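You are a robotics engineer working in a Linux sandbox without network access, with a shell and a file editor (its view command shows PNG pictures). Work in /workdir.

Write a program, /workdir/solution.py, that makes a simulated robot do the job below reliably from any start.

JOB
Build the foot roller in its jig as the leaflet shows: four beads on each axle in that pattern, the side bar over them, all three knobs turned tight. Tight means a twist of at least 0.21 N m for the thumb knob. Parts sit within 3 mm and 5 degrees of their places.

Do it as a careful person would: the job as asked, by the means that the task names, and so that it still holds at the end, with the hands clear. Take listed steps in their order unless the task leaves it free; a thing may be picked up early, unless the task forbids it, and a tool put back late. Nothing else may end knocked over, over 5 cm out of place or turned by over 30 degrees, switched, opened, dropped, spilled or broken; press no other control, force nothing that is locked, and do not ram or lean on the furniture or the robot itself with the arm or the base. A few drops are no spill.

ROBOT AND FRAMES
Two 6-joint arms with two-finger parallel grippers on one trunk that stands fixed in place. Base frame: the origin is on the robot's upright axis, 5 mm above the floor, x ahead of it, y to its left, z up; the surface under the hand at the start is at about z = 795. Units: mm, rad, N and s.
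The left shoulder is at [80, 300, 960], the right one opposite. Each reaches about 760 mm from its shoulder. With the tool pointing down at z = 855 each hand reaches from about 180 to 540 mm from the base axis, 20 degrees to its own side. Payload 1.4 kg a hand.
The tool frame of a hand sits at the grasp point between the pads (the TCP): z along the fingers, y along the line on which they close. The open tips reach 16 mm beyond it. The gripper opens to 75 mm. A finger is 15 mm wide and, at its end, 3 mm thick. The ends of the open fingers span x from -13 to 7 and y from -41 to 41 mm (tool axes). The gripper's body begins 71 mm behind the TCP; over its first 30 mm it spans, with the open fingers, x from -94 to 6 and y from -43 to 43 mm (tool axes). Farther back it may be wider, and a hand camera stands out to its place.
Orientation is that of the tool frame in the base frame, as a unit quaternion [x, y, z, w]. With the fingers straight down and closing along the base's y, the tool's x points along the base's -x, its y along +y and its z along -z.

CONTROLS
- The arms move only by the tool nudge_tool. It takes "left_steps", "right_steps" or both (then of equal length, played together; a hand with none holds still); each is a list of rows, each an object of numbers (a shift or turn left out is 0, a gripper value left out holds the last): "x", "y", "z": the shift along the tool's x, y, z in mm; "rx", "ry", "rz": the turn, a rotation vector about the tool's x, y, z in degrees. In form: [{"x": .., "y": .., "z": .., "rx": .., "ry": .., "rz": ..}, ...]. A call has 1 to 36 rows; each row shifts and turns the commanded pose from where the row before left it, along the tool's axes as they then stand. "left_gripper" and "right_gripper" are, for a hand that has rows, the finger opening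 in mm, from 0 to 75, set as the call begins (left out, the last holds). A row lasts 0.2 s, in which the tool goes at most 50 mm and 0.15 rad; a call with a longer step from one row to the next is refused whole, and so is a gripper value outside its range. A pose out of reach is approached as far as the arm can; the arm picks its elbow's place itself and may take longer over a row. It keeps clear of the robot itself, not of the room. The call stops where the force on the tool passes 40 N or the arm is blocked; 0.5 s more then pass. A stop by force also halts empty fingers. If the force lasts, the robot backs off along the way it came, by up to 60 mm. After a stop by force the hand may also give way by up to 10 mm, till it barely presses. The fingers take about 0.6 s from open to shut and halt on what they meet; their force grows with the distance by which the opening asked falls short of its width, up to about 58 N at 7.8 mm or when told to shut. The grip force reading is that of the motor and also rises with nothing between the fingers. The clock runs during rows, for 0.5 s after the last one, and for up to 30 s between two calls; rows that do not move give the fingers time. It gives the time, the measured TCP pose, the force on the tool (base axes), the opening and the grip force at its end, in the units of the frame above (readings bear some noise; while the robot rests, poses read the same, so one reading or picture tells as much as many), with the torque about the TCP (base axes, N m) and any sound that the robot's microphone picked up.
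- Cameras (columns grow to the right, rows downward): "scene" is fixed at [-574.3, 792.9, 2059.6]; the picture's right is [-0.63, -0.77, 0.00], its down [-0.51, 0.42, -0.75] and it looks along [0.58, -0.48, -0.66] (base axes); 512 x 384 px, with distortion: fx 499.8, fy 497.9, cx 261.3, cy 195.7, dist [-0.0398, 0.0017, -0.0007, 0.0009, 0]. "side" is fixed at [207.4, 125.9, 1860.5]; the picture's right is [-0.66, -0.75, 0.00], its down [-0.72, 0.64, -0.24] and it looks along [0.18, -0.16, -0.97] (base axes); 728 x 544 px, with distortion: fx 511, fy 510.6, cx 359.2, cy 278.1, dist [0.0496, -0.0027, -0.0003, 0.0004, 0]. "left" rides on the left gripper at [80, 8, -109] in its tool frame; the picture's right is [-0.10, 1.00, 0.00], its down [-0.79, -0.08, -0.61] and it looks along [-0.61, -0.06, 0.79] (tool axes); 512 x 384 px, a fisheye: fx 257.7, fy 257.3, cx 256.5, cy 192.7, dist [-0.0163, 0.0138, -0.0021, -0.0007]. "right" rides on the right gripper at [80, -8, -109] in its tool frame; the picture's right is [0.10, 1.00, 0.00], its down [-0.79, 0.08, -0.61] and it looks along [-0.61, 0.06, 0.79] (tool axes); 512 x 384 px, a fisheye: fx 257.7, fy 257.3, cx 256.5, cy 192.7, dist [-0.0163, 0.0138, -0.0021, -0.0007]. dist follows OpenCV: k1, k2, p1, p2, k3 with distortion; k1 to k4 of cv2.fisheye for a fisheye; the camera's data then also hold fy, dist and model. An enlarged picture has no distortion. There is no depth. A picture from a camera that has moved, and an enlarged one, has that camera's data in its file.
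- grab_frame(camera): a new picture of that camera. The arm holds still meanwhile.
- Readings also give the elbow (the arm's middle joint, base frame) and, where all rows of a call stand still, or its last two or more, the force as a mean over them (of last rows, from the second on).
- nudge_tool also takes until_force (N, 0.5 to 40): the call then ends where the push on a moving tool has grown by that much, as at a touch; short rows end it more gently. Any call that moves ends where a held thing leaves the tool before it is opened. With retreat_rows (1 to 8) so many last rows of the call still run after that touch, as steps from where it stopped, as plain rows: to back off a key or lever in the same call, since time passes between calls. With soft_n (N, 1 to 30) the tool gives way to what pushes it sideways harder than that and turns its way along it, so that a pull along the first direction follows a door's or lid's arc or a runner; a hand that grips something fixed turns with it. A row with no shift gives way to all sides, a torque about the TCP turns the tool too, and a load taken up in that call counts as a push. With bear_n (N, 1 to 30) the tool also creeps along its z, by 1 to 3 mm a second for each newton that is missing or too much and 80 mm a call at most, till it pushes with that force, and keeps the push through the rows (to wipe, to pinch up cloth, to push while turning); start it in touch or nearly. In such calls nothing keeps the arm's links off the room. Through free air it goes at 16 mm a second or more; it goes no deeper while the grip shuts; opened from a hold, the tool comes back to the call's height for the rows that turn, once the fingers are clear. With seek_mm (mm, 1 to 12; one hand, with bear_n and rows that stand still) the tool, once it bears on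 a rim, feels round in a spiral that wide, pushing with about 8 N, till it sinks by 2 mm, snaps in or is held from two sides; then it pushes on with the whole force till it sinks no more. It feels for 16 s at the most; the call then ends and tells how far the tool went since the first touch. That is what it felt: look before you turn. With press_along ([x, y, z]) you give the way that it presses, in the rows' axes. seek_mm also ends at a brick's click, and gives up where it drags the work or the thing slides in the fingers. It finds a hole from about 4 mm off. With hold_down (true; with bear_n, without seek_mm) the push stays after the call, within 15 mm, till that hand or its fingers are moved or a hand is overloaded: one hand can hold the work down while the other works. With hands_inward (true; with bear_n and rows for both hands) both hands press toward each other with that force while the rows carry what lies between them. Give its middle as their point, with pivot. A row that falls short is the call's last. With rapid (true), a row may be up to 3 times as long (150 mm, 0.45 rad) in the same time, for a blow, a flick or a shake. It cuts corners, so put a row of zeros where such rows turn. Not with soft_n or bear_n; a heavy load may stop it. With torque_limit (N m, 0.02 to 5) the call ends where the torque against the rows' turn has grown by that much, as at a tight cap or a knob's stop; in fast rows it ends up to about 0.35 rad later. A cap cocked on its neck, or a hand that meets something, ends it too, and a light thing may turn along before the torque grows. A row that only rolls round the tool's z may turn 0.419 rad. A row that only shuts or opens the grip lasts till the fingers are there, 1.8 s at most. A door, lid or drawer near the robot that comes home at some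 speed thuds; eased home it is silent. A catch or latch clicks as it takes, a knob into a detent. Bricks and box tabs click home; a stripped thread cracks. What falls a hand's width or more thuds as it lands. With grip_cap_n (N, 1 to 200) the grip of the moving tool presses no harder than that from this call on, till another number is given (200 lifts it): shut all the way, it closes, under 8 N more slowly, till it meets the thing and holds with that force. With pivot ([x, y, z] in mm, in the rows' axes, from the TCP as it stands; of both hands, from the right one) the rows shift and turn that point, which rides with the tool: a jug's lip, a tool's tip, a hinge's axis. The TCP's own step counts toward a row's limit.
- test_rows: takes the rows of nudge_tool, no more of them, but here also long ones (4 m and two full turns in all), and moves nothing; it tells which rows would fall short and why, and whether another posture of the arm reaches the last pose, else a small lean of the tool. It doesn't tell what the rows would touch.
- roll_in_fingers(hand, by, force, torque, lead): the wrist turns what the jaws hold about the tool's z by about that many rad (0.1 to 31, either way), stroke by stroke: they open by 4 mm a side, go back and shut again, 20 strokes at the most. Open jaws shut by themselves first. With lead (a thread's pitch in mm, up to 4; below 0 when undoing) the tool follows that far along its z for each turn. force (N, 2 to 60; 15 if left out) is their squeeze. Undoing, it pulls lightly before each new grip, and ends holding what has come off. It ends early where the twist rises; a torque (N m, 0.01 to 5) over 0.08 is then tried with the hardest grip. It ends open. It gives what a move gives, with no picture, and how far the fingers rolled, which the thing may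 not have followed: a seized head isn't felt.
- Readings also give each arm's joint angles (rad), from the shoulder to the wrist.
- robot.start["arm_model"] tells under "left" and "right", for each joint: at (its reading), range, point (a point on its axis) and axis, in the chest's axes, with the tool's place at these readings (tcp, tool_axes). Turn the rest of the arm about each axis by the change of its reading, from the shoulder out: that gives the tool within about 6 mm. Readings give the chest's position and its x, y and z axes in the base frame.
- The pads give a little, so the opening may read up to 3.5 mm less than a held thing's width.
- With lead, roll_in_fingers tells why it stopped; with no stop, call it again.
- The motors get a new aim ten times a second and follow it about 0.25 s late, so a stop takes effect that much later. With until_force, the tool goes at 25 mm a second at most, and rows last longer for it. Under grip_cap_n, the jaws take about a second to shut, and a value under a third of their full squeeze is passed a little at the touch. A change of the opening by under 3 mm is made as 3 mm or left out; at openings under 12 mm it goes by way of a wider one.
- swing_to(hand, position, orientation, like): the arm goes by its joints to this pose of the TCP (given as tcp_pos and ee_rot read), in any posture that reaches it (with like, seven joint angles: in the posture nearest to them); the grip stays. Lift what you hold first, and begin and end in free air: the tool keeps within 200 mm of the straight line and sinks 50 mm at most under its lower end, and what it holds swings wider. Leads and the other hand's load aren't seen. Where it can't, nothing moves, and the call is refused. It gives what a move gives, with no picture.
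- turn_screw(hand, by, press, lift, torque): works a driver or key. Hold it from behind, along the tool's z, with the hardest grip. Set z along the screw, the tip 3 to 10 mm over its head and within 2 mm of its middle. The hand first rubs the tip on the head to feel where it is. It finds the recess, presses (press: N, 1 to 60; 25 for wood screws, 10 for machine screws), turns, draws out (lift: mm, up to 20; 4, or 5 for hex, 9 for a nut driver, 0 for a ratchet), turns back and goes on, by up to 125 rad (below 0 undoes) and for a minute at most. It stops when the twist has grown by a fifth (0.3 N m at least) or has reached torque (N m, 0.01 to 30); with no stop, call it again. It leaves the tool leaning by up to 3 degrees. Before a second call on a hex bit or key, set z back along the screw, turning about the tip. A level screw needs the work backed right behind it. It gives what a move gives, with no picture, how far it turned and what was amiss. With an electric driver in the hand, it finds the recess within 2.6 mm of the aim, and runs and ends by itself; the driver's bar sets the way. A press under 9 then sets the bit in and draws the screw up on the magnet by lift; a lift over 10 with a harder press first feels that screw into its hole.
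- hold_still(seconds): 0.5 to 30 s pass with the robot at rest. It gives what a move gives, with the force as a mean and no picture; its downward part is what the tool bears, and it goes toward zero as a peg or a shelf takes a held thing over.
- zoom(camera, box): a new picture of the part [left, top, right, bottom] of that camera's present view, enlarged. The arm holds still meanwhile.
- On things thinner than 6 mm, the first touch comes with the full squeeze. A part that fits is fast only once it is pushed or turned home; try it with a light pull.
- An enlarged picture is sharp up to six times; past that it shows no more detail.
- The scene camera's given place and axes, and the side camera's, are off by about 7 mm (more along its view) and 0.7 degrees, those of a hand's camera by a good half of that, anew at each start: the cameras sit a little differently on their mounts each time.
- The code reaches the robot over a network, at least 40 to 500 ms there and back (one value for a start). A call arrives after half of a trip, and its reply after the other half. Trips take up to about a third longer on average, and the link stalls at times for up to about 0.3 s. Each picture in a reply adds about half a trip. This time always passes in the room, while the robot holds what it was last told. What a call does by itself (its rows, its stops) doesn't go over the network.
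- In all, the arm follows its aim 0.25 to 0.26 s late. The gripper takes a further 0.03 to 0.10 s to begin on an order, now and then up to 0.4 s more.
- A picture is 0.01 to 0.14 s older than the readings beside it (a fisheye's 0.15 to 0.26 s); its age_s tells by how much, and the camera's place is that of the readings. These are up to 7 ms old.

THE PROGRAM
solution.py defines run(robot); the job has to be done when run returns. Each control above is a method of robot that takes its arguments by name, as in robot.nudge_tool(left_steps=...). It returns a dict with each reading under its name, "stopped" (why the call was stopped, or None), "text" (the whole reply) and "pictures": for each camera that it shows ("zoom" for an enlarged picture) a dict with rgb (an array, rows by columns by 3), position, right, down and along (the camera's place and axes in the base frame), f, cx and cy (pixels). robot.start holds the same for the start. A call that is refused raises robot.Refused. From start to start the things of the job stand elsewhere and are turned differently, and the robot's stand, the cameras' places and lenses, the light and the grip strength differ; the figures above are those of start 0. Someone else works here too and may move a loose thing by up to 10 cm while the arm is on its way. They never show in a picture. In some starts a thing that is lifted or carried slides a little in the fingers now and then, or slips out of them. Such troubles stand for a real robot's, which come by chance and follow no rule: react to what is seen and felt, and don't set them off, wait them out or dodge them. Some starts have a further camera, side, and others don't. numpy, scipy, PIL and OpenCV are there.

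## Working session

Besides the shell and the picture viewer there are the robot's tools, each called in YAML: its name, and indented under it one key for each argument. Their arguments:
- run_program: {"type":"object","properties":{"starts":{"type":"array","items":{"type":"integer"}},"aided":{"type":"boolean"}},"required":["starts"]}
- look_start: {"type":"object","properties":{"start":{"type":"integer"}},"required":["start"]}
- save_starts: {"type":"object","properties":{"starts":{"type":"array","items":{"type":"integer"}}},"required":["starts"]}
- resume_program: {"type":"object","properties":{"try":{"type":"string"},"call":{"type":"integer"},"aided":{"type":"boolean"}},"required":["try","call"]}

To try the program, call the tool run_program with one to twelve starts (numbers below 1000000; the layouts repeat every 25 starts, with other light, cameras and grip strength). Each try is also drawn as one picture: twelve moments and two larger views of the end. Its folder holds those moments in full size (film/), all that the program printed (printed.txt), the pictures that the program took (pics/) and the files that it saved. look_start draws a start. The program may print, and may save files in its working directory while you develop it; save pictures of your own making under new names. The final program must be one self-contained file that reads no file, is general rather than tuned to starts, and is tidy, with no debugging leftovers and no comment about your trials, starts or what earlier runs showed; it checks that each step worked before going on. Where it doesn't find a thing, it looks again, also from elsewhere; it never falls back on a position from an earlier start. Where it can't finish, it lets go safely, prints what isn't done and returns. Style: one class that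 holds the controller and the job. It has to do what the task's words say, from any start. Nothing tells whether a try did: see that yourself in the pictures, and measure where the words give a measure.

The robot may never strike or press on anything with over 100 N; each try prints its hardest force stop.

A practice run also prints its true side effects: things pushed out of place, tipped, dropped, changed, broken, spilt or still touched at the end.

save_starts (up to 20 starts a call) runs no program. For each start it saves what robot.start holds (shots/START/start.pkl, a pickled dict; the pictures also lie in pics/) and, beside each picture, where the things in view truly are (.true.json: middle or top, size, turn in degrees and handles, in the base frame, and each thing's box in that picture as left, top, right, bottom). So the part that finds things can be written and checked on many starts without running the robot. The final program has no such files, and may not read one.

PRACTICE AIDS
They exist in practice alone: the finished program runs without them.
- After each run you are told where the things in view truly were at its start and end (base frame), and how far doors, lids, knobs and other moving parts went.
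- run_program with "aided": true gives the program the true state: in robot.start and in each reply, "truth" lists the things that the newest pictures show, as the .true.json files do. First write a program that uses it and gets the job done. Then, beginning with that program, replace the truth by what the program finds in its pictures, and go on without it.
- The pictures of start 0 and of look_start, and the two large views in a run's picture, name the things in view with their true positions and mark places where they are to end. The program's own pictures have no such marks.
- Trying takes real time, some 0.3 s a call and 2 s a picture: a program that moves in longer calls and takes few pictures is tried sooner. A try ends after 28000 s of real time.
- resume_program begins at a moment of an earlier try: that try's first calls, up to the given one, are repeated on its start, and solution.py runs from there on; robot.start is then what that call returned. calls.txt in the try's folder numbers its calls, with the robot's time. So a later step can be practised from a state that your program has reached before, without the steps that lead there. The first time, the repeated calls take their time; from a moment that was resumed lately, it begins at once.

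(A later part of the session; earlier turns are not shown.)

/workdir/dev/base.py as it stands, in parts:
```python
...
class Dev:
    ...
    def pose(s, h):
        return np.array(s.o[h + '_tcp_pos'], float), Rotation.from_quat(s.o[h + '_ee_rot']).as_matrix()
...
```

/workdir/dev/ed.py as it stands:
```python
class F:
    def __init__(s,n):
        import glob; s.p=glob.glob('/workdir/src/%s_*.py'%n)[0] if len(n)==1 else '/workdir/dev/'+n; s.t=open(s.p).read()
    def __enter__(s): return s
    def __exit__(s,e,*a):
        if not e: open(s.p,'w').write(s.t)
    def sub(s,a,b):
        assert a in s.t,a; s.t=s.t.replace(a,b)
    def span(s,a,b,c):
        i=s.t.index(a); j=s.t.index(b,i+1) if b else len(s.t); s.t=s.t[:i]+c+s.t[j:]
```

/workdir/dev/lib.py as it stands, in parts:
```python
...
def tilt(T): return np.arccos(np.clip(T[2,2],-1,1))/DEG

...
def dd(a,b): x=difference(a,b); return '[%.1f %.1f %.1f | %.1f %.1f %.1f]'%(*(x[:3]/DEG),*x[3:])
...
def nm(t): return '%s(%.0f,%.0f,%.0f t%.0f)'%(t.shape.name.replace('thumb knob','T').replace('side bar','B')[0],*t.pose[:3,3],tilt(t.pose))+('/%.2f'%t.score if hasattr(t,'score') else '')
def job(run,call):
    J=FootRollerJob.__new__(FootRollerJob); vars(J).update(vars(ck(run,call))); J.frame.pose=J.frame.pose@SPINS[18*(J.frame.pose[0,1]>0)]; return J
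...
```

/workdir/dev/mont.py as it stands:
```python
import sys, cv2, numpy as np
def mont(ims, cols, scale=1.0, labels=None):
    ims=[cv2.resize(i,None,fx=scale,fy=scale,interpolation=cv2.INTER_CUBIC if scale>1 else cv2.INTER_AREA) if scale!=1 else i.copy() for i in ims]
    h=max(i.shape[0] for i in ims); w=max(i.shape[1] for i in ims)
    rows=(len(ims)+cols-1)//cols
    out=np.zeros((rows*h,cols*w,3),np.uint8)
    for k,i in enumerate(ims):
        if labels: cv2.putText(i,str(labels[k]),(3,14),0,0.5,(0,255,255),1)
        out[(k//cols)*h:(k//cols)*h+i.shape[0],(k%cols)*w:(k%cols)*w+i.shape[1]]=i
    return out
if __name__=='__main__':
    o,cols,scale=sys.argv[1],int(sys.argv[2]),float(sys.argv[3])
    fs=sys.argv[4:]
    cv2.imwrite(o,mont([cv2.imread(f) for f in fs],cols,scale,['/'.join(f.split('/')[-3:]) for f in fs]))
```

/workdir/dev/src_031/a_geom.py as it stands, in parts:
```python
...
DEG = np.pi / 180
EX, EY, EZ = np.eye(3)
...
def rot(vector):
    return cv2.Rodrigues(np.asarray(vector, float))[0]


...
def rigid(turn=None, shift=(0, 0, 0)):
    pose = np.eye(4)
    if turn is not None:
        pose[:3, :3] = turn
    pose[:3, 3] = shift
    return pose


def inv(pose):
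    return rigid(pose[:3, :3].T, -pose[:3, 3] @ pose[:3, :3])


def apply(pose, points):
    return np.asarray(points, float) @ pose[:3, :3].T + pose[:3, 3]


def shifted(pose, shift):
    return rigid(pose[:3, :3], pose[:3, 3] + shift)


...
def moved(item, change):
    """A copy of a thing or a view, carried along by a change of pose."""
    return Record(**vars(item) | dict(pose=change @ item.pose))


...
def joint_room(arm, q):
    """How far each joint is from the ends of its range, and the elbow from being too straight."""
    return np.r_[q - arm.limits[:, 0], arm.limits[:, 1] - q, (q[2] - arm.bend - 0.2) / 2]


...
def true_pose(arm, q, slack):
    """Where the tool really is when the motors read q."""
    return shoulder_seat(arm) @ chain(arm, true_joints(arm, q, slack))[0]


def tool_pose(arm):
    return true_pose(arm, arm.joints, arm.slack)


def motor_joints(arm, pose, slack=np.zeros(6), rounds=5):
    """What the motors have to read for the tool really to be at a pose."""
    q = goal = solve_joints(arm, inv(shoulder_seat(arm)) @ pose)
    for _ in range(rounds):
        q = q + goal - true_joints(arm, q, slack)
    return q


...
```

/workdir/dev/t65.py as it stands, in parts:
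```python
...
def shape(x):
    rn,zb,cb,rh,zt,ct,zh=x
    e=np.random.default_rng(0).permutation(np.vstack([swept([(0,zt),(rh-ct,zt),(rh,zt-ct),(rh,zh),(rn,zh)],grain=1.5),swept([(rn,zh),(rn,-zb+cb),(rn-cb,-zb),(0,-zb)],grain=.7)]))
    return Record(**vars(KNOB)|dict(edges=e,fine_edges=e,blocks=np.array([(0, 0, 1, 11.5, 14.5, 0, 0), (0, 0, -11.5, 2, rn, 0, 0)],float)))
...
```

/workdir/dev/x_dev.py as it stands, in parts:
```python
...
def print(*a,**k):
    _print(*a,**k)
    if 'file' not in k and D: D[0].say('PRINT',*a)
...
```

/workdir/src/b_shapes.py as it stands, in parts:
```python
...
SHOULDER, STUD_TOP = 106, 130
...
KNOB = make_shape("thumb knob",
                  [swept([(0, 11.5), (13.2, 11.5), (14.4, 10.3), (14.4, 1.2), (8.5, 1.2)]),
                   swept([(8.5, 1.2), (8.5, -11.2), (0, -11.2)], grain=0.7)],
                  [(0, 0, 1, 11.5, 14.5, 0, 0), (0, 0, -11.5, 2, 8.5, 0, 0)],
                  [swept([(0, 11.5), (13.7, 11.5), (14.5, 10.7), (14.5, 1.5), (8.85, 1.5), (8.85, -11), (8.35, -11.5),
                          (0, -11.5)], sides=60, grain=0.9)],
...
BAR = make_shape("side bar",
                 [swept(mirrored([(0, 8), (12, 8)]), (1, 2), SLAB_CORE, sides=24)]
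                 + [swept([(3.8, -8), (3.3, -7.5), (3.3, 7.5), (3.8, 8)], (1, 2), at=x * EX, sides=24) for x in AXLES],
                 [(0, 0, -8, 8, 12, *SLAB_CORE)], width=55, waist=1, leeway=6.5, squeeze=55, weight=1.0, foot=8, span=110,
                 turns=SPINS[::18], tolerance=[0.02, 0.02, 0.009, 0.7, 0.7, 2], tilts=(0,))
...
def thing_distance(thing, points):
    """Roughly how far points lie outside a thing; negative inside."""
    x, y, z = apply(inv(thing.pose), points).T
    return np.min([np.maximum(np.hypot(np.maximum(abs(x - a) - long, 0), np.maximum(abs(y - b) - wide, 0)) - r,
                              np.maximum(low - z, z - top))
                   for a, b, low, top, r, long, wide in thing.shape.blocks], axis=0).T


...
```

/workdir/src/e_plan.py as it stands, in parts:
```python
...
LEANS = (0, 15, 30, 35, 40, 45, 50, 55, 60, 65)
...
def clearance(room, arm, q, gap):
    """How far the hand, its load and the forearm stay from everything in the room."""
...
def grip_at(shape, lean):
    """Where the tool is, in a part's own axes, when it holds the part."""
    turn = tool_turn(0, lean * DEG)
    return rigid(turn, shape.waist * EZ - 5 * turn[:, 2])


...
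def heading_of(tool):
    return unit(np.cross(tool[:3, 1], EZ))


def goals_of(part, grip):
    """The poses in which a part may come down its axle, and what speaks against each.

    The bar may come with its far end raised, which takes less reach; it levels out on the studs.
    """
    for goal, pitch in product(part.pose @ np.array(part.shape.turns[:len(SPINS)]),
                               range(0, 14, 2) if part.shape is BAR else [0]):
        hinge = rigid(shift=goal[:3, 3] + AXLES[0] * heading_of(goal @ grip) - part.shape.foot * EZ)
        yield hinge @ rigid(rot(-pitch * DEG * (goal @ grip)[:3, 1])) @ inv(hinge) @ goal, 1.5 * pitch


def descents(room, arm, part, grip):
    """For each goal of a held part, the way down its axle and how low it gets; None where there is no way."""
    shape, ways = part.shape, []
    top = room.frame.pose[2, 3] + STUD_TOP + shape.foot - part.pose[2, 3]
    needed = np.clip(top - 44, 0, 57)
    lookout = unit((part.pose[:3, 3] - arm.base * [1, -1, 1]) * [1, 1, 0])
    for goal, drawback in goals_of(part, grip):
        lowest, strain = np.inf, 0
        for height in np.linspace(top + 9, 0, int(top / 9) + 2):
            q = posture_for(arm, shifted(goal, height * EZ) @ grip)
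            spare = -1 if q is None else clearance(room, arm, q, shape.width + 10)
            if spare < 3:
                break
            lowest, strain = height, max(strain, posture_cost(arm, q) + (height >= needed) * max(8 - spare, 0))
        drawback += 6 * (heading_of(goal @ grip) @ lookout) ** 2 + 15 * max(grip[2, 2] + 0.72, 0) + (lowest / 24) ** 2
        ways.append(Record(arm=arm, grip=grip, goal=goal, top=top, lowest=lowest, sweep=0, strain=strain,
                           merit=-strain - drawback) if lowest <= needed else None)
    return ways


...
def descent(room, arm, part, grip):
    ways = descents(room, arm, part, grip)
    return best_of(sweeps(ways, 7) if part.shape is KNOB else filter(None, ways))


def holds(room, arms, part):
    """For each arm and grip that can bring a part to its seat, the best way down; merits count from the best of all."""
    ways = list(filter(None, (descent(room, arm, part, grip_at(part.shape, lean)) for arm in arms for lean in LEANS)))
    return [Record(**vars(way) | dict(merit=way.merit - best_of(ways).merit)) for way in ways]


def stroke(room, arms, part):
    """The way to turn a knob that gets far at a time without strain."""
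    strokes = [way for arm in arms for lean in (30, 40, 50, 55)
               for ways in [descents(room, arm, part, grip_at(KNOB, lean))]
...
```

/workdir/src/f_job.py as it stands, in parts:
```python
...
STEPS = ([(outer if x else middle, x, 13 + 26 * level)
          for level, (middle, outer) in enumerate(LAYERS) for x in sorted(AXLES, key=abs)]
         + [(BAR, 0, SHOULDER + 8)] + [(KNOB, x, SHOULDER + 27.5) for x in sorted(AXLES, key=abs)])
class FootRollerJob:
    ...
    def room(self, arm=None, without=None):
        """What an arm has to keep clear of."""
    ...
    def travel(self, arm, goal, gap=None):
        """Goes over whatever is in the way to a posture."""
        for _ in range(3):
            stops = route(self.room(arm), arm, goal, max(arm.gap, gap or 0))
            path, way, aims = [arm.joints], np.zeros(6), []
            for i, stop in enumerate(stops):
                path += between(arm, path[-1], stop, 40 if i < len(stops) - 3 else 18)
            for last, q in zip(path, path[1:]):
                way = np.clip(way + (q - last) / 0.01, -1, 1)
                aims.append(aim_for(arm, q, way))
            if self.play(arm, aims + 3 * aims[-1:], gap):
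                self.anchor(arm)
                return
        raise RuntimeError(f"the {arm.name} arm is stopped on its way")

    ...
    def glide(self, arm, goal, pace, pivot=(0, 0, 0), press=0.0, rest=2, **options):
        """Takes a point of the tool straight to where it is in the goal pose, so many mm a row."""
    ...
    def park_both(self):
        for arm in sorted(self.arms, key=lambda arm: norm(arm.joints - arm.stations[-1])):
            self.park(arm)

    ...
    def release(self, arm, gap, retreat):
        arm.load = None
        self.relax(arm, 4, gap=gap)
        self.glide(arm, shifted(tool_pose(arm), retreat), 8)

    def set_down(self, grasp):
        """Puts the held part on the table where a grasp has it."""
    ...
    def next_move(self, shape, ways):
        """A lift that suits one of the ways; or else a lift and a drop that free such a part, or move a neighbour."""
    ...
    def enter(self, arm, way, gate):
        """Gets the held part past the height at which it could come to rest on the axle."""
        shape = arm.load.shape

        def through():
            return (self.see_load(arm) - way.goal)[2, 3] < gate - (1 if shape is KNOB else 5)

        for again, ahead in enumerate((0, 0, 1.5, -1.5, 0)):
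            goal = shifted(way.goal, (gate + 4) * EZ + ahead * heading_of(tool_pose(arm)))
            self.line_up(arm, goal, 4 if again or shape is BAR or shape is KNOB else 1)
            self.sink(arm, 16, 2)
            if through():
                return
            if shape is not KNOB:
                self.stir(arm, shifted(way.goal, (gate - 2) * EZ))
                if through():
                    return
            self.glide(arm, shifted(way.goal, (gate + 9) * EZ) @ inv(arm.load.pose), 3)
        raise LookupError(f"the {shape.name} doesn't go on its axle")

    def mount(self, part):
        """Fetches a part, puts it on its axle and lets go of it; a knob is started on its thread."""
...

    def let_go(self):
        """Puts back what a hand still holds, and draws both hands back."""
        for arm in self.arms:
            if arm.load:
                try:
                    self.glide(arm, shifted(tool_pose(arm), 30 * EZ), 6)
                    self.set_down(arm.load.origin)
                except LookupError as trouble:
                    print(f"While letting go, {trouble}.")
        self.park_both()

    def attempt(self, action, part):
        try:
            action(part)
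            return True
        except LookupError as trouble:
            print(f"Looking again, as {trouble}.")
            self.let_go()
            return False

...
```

```bash
cd /workdir/dev; export OMP_NUM_THREADS=1; sed -n '/^def aim_for/,/^def posture_for/p' ../src/a_geom.py; cat > t81.py <<'E'
from lib import *
for run in ('031_start73','029_start48'):
    J=job(run,70); J.failed=[]; J.things=[t for t in J.things if t.shape is KNOB]
    J.built=[Record(shape=S,pose=J.frame.pose@rigid(shift=(x,0,z))) for S,x,z in STEPS[:13]]; part=J.built.pop()
    print(run,J.frame.pose[:3,0],(J.arms[0].limits/DEG).round().tolist(),J.arms[0].bend/DEG)
    for a in J.arms:
        print(a.name,(a.faults[0]/DEG).round(1)); grip=shifted(grip_at(BAR,55),[0,0,4])
        for goal,dr in list(goals_of(part,grip)):
            if dr not in (0,9,18) or heading_of(goal@grip)[1]*a.side>0: continue
            for h in (33,0):
                q=motor_joints(a,shifted(goal,h*EZ)@grip); r=joint_room(a,q); q0=motor_joints(a,shifted(goal,h*EZ)@grip,rounds=0)-a.faults[0]
                print('  ',dr/1.5,h,heading_of(goal@grip),(q/DEG).round(),r.argmin(),r.min().round(2),joint_room(a,q0).min().round(2),round(clearance(J.room(),a,q,65)),dd(true_pose(a,q,np.zeros(6)),shifted(goal,h*EZ)@grip))
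E
python3 t81.py
```

```text
def aim_for(arm, q, way, press=0.0):
    """The aim that brings the joints to q, as each moves its way (-1 to 1) and the tool presses down."""
    stays, opposes = friction(arm, q)
    tool = chain(arm, q)[0]
    torque = -press * joint_effects(arm, q, tool[:3, 3])[5]
    if arm.load:
        torque += arm.load.shape.weight * joint_effects(arm, q, (tool @ arm.load.pose)[:3, 3])[5]
    return q + stays + opposes * way + torque / JOINT_STIFFNESS


def true_joints(arm, q, slack):
    shift = np.linalg.solve(joint_effects(arm, q, arm.base), np.r_[0, 0, 0, arm.faults[5, 3:]])
    return q + np.sum(arm.faults[:4] * fault_terms(arm, q, slack), axis=0) + shift / max(abs(shift).max() / SHIFT_LIMIT, 1)


def shoulder_seat(arm):
    return arm.level @ rigid(rot(arm.faults[5, :3]), arm.base) @ rigid(shift=-arm.base)


def true_pose(arm, q, slack):
    """Where the tool really is when the motors read q."""
    return shoulder_seat(arm) @ chain(arm, true_joints(arm, q, slack))[0]


def tool_pose(arm):
    return true_pose(arm, arm.joints, arm.slack)


def motor_joints(arm, pose, slack=np.zeros(6), rounds=5):
    """What the motors have to read for the tool really to be at a pose."""
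    q = goal = solve_joints(arm, inv(shoulder_seat(arm)) @ pose)
    for _ in range(rounds):
        q = q + goal - true_joints(arm, q, slack)
    return q


def posture_for(arm, pose, margin=0.03):
031_start73 [-0.07  1.   -0.  ] [[-143.0, 143.0], [-88.0, 118.0], [2.0, 175.0], [-88.0, 88.0], [-88.0, 88.0], [-118.0, 118.0]] 13.766575301087796
left [ 0.5  0.4 -0.6  2.4  1.1  1.4]
   0.0 33 [ 0.07 -1.    0.  ] [-24.  60.  25.  59.  46.  46.] 12 -0.0 -0.07 7 [-0.0 0.0 -0.0 | -23.1 10.0 -11.5]
   0.0 0 [ 0.07 -1.    0.  ] [-24.  63.  25.  56.  46.  46.] 12 -0.0 -0.07 2 [0.0 0.0 -0.0 | -12.6 5.5 -5.4]
   6.0 33 [ 0.07 -1.    0.  ] [-22.  60.  25.  54.  51.  43.] 12 -0.0 -0.07 19 [-0.0 0.0 -0.0 | -10.4 4.2 -5.0]
   6.0 0 [ 0.07 -1.    0.  ] [-22.  63.  27.  49.  51.  43.] 12 0.01 -0.06 13 [-0.0 0.0 -0.0 | -0.0 0.0 -0.0]
   12.0 33 [ 0.07 -1.    0.  ] [-21.  55.  37.  41.  56.  39.] 12 0.1 0.03 29 [-0.0 -0.0 -0.0 | -0.0 0.0 -0.0]
   12.0 0 [ 0.07 -1.    0.  ] [-21.  53.  48.  31.  56.  38.] 12 0.2 0.16 14 [-0.0 -0.0 -0.0 | -0.0 0.0 -0.0]
right [-0.2  0.5  0.1 -0.5 -1.  -2.2]
   0.0 33 [-0.07  1.    0.  ] [ 16.  64.  18.  83. -53. -67.] 12 -0.07 -0.08 -1 [0.0 -0.0 0.0 | -36.7 -10.5 -17.8]
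   0.0 0 [-0.07  1.    0.  ] [ 16.  68.  16.  80. -53. -67.] 12 -0.08 -0.08 -2 [0.0 -0.0 0.0 | -25.9 -7.4 -10.8]
   6.0 33 [-0.07  1.    0.  ] [ 15.  64.  17.  81. -59. -67.] 12 -0.07 -0.08 2 [0.0 -0.0 0.0 | -30.6 -7.9 -14.4]
   6.0 0 [-0.07  1.    0.  ] [ 15.  69.  15.  79. -59. -67.] 12 -0.09 -0.08 3 [-0.0 0.0 -0.0 | -19.8 -5.1 -8.0]
   12.0 33 [-0.07  1.    0.  ] [ 13.  65.  17.  78. -65. -66.] 12 -0.07 -0.08 11 [0.0 -0.0 0.0 | -23.7 -5.5 -10.7]
   12.0 0 [-0.07  1.    0.  ] [ 13.  69.  16.  75. -65. -66.] 12 -0.08 -0.08 10 [-0.0 0.0 -0.0 | -12.9 -3.0 -5.0]
029_start48 [-0.07  1.   -0.  ] [[-143.0, 143.0], [-88.0, 118.0], [2.0, 175.0], [-88.0, 88.0], [-88.0, 88.0], [-118.0, 118.0]] 13.766321769483366
left [ 0.5  0.5 -0.6  2.3  1.1  2.2]
   0.0 33 [ 0.07 -1.    0.  ] [-24.  61.  25.  58.  46.  46.] 12 -0.0 -0.07 9 [0.0 0.0 -0.0 | -20.7 9.0 -9.9]
   0.0 0 [ 0.07 -1.    0.  ] [-24.  64.  25.  55.  46.  45.] 12 -0.0 -0.07 3 [0.0 0.0 0.0 | -10.5 4.6 -4.3]
   6.0 33 [ 0.07 -1.    0.  ] [-22.  61.  25.  53.  51.  42.] 12 -0.0 -0.07 22 [0.0 0.0 -0.0 | -8.0 3.2 -3.7]
   6.0 0 [ 0.07 -1.    0.  ] [-22.  60.  34.  44.  51.  42.] 12 0.08 0.01 13 [-0.0 0.0 -0.0 | 0.0 0.0 -0.0]
   12.0 33 [ 0.07 -1.    0.  ] [-21.  54.  40.  38.  56.  38.] 12 0.13 0.07 29 [-0.0 -0.0 -0.0 | -0.0 0.0 -0.0]
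   12.0 0 [ 0.07 -1.    0.  ] [-21.  53.  50.  29.  56.  38.] 12 0.22 0.18 14 [-0.0 -0.0 -0.0 | -0.0 0.0 -0.0]
right [-0.3  0.5 -0.1 -0.6 -1.  -1.5]
   0.0 33 [-0.07  1.    0.  ] [ 16.  64.  18.  81. -53. -68.] 12 -0.06 -0.08 -1 [0.0 -0.0 0.0 | -33.9 -9.7 -15.8]
   0.0 0 [-0.07  1.    0.  ] [ 16.  66.  20.  77. -53. -68.] 12 -0.05 -0.08 0 [0.0 -0.0 0.0 | -23.8 -6.8 -9.5]
   6.0 33 [-0.07  1.    0.  ] [ 15.  66.  14.  81. -59. -67.] 12 -0.09 -0.08 4 [-0.0 0.0 -0.0 | -27.5 -7.0 -12.4]
   6.0 0 [-0.07  1.    0.  ] [ 15.  67.  20.  75. -59. -67.] 12 -0.04 -0.08 4 [0.0 -0.0 0.0 | -17.6 -4.5 -6.8]
   12.0 33 [-0.07  1.    0.  ] [ 13.  67.  15.  78. -65. -66.] 12 -0.09 -0.08 13 [-0.0 0.0 -0.0 | -20.4 -4.7 -8.9]
   12.0 0 [-0.07  1.    0.  ] [ 13.  67.  20.  72. -65. -66.] 12 -0.04 -0.08 11 [0.0 -0.0 0.0 | -10.8 -2.5 -4.0]
```

```bash
cd /workdir; for r in runs/02[3789]_* runs/031_*; do l=$(( ${r##*start} % 25 )); s=$(sed -n '/STEP 12/,/STEP 13/p' $r/log.txt 2>/dev/null | grep "way lean\|sink\|stir\|take .* B\|PRINT" | awk '/take/{printf "| take%s ",$7} /way lean/{printf "way%s ",$5} /sink/{printf "s%s ",$4} /stir/{printf "stir%s ",$4} /PRINT/{printf "P "}' | rev | cut -c1-110 | rev); [ -n "$s" ] && echo "$l ${r:5:3} $s"; done | sort -n
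```

```text
bash: rev: command not found
bash: rev: command not found
bash: rev: command not found
bash: rev: command not found
bash: rev: command not found
bash: rev: command not found
bash: rev: command not found
bash: rev: command not found
bash: rev: command not found
bash: rev: command not found
bash: rev: command not found
bash: rev: command not found
bash: rev: command not found
bash: rev: command not found
bash: rev: command not found
bash: rev: command not found
bash: rev: command not found
bash: rev: command not found
bash: rev: command not found
bash: rev: command not found
bash: rev: command not found
bash: rev: command not found
bash: rev: command not found
bash: rev: command not found
bash: rev: command not found
bash: rev: command not found
bash: rev: command not found
bash: rev: command not found
bash: rev: command not found
bash: rev: command not found
bash: rev: command not found
bash: rev: command not found
bash: rev: command not found
bash: rev: command not found
bash: rev: command not found
bash: rev: command not found
bash: rev: command not found
bash: rev: command not found
bash: rev: command not found
bash: rev: command not found
bash: rev: command not found
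bash: rev: command not found
bash: rev: command not found
bash: rev: command not found
bash: rev: command not found
bash: rev: command not found
bash: rev: command not found
bash: rev: command not found
bash: rev: command not found
bash: rev: command not found
bash: rev: command not found
bash: rev: command not found
bash: rev: command not found
bash: rev: command not found
bash: rev: command not found
bash: rev: command not found
bash: rev: command not found
bash: rev: command not found
bash: rev: command not found
bash: rev: command not found
bash: rev: command not found
bash: rev: command not found
bash: rev: command not found
bash: rev: command not found
bash: rev: command not found
bash: rev: command not found
bash: rev: command not found
bash: rev: command not found
bash: rev: command not found
bash: rev: command not found
bash: rev: command not found
bash: rev: command not found
bash: rev: command not found
bash: rev: command not found
bash: rev: command not found
bash: rev: command not found
bash: rev: command not found
bash: rev: command not found
bash: rev: command not found
bash: rev: command not found
bash: rev: command not found
bash: rev: command not found
bash: rev: command not found
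bash: rev: command not found
bash: rev: command not found
bash: rev: command not found
bash: rev: command not found
bash: rev: command not found
bash: rev: command not found
bash: rev: command not found
bash: rev: command not found
bash: rev: command not found
bash: rev: command not found
bash: rev: command not found
bash: rev: command not found
bash: rev: command not found
bash: rev: command not found
bash: rev: command not found
bash: rev: command not found
bash: rev: command not found
bash: rev: command not found
bash: rev: command not found
bash: rev: command not found
bash: rev: command not found
bash: rev: command not found
bash: rev: command not found
bash: rev: command not found
bash: rev: command not found
bash: rev: command not found
bash: rev: command not found
bash: rev: command not found
bash: rev: command not found
```

```bash
cd /workdir; for r in runs/02[3789]_* runs/031_*; do l=$(( ${r##*start} % 25 )); s=$(sed -n '/STEP 12/,/STEP 13/p' $r/log.txt 2>/dev/null | grep "way lean\|sink\|stir\|take .* B\|PRINT" | awk '/take/{printf "| take%s ",$7} /way lean/{printf "way%s ",$5} /sink/{printf "s%s ",$4} /stir/{printf "stir%s ",$4} /PRINT/{printf "P "}' | tail -c 80); [ -n "$s" ] && echo "$l ${r:5:3} $s"; done 2>&1 | sort -n | grep "^5 \|^10 \|^11 \|^12 \|^23 \|stir"
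```

```text
2 031 | takelean P | takelean way45 s10.3 stir1 
5 023 | takelean way60 s7.3 s13.6 
5 029 kelean s4.8 | takelean s4.0 | takelean s3.5 | takelean s3.6 | takelean s4.4 P P 
5 031 | takelean way61 s13.2 
6 029 | takelean P | takelean P | takelean way34 s3.1 stir9 s14.9 
8 031 | takelean way30 s4.6 stir9 s16.4 
9 029 | takelean P s2.0 | takelean way35 s5.6 stir1 
10 028 | takelean way62 s13.7 
11 028 | takelean way50 s14.2 
12 029 | takelean way55 s9.7 stir1 
12 031 | takelean way57 s7.5 stir6 
16 031 | takelean way50 s4.4 stir9 s8.0 stir6 
22 029 | takelean s5.5 | takelean P | takelean way30 s3.2 stir8 
23 023 | takelean way63 s15.3 
23 029 kelean s4.6 | takelean s3.4 | takelean s4.2 | takelean s4.1 | takelean s5.0 P P 
23 031  s2.6 | takelean P s0.5 | takelean P s3.3 | takelean P s3.3 | takelean P s1.9 P 
```

```bash
cd /workdir/dev; export OMP_NUM_THREADS=1; python3 - <<'E'
from ed import F
with F('e') as f:
    f.sub("range(0, 14, 2) if","range(0, 18, 2) if")
    f.sub('''        drawback += 6 * (heading_of(goal @ grip) @ lookout) ** 2 + 15 * max(grip[2, 2] + 0.72, 0) + (lowest / 24) ** 2
''','''        drawback += (6 * (heading_of(goal @ grip) @ lookout) ** 2 + 15 * max(grip[2, 2] + 0.72, 0)
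                     + (lowest / 24) ** 2 + (grip[0, 3] / 25) ** 2)
''')
    f.span('def holds(','    return [Record(**vars(way) | dict(merit=way.merit - best','''def holds(room, arms, part):
    """For each arm and grip that can bring a part to its seat, the best way down; merits count from the best of all.

    The bar may be held nearer to one end, which takes less reach.
    """
    grips = [shifted(grip_at(part.shape, lean), -back * EX) for lean in LEANS
             for back in ((0, 25, 50) if part.shape is BAR else [0])]
    ways = list(filter(None, (descent(room, arm, part, grip) for arm in arms for grip in grips)))
''')
with F('f') as f:
    f.sub('''            self.glide(arm, shifted(way.goal, (gate + 9) * EZ) @ inv(arm.load.pose), 3)
        raise''','''            self.glide(arm, shifted(way.goal, (gate + 9) * EZ) @ inv(arm.load.pose), 3)
            if through():
                return
        raise''')
    f.span('''    def let_go(self):''','''    def attempt(''','''    def put_back(self, arm):
        """Lifts the held part off the axles and puts it where it was; if it is caught on an axle, it is left there."""
        held = moved(arm.load, tool_pose(arm))
        skin = apply(inv(self.frame.pose) @ held.pose, held.shape.skin)
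        if thing_distance(self.frame, held.pose[:3, 3]) < 25 and skin[:, 2].min() < STUD_TOP + 8:
            goal = shifted(tool_pose(arm), (STUD_TOP + 18 - skin[:, 2].min()) * EZ)
            self.glide(arm, goal, 4)
            if (goal - tool_pose(arm))[2, 3] > 11:
                self.release(arm, held.shape.width + 10, (goal - tool_pose(arm))[:3, 3])
                return
        self.set_down(arm.load.origin)

    def let_go(self):
        """Puts back what a hand still holds, and draws both hands back."""
        for arm in self.arms:
            if arm.load:
                try:
                    self.put_back(arm)
                except LookupError as trouble:
                    print(f"While letting go, {trouble}.")
        self.park_both()

''')
    f.sub("        for _ in range(3):\n            stops = route","        for _ in range(2):\n            stops = route")
E
cat > t82.py <<'E'
from lib import *
import time
for run,c in (('031_start73',489),('029_start48',70),('031_start55',70),('031_start62',70),('031_start50',70),('028_start35',70),('031_start66',70)):
    J=job(run,c); J.failed=[]; J.things=[t for t in J.things if t.shape in (KNOB,BAR)] if 0 else [t for t in J.things if t.shape is KNOB or t.shape is BAR]
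    J.built=[Record(shape=S,pose=J.frame.pose@rigid(shift=(x,0,z))) for S,x,z in STEPS[:13]]; part=J.built.pop(); t0=time.time()
    ways=holds(J.room(),J.arms,part); m=J.next_move(BAR,ways); g=m.lift; a=g.arm; real=inv(g.thing.pose)@g.tool
    s=''
    for dl in (0,4,8):
        w=descent(J.room(without=g.thing),a,part,real@rigid(rot(EY*dl*DEG))); s+=' | lean %.0f: '%(np.arccos(-(real@rigid(rot(EY*dl*DEG)))[2,2])/DEG)+('pitch %.0f m %.0f'%(tilt(w.goal),w.merit) if w else 'none')
    print(run,a.name,'back',g.grip[0,3].round(),round(m.merit),m.drop and nm(m.drop.thing),s,'%.0fs'%(time.time()-t0))
E
python3 t82.py; for s in 52 53 54 55 56 66; do echo == $s; grep -B3 "PRINT" ../runs/031_start$s/log.txt | grep "PRINT\|take \|gap\|parts\|STOP" | cut -c1-170| head -14; done
```

```text
031_start73 left back -29.0 -6 None  | lean 55: pitch 10 m -23 | lean 51: pitch 14 m -29 | lean 47: none 7s
029_start48 left back -29.0 -4 None  | lean 55: pitch 10 m -23 | lean 51: pitch 14 m -28 | lean 47: none 7s
031_start55 right back -4.0 -1 None  | lean 55: pitch 6 m -19 | lean 51: pitch 10 m -24 | lean 47: pitch 16 m -32 18s
031_start62 right back -4.0 6 None  | lean 55: pitch 2 m -10 | lean 51: pitch 6 m -16 | lean 47: pitch 10 m -21 2s
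031_start50 left back -3.0 11 None  | lean 40: pitch 0 m -3 | lean 36: pitch 0 m -3 | lean 32: pitch 0 m -5 7s
028_start35 left back -4.0 10 None  | lean 50: pitch 0 m -6 | lean 46: pitch 0 m -7 | lean 42: pitch 4 m -13 4s
031_start66 right back -4.0 11 None  | lean 50: pitch 0 m -6 | lean 46: pitch 0 m -7 | lean 42: pitch 0 m -8 3s
== 52
[396 775] take left s(280,218,13 t0) lean 40 head -67 merit 9.8
[409 804]   fit@401 take 0.72 [0.0 0.0 0.0 | 1.6 -0.3 0.6]
[409 804] PRINT Looking again, as the fingers missed the smooth bead.
[637 1280] STOP stopped in row 8 (left hand): the held thing left the tool; the commanded pose is now the measured one
[638 1281]   fit@632 take 0.79 [-0.3 -0.1 -0.0 | 0.7 -2.1 0.4]
[638 1281] PRINT Looking again, as the side bar left the fingers.
[1240 2605] PRINT The foot roller is built and its three knobs are tight.
== 53
[821 1743]   fit@817 take 0.67 [-0.1 0.2 -0.0 | 0.1 2.2 0.7]
[821 1743]  gap 29.0 load [-0.66  0.   -0.75  3.8   0.27  7.68]
[821 1743] PRINT Looking again, as the thumb knob lies too far askew in the fingers.
[1070 2290] PRINT The foot roller is built and its three knobs are tight.
== 54
[825 1644] take right T(323,55,20 t0) lean 40 head 55 merit 11.5
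[828 1654]   fit@828 take 0.13 [0.0 0.0 0.0 | 0.3 3.2 0.5]
[828 1654] PRINT Looking again, as the thumb knob isn't where it was seen.
[1092 2210] PRINT The foot roller is built and its three knobs are tight.
== 55
[488 911]  gap 40.3 load [-0.6  -0.   -0.8  -1.73  0.26  7.88]
[489 914] STOP stopped in row 7 (left hand): the held thing left the tool; the commanded pose is now the measured one
[490 915] PRINT Looking again, as the grooved bead left the fingers.
[1234 2496] PRINT The foot roller is built and its three knobs are tight.
== 56
[240 459] take right k(603,-375,13 t0) lean 30 head -5 merit 11.2
[245 479]   fit@245 take 0.12 [-0.0 -0.1 -0.0 | 6.4 -0.3 1.7]
[245 479] PRINT Looking again, as the knobbly bead isn't where it was seen.
[1033 2216] PRINT The foot roller is built and its three knobs are tight.
== 66
[429 868] STOP stopped in row 8 (right hand): the held thing left the tool; the commanded pose is now the measured one
[430 868]   fit@426 take 0.66 [-0.2 -0.6 0.2 | -1.1 -0.4 0.1]
[430 868] PRINT Looking again, as the grooved bead left the fingers.
[567 1158] PRINT Looking again, as no grooved bead is seen where a hand can take it.
[1061 2255] PRINT Looking again, as no thumb knob is seen where a hand can take it.
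[1319 2853] PRINT The foot roller is built and its three knobs are tight.
```

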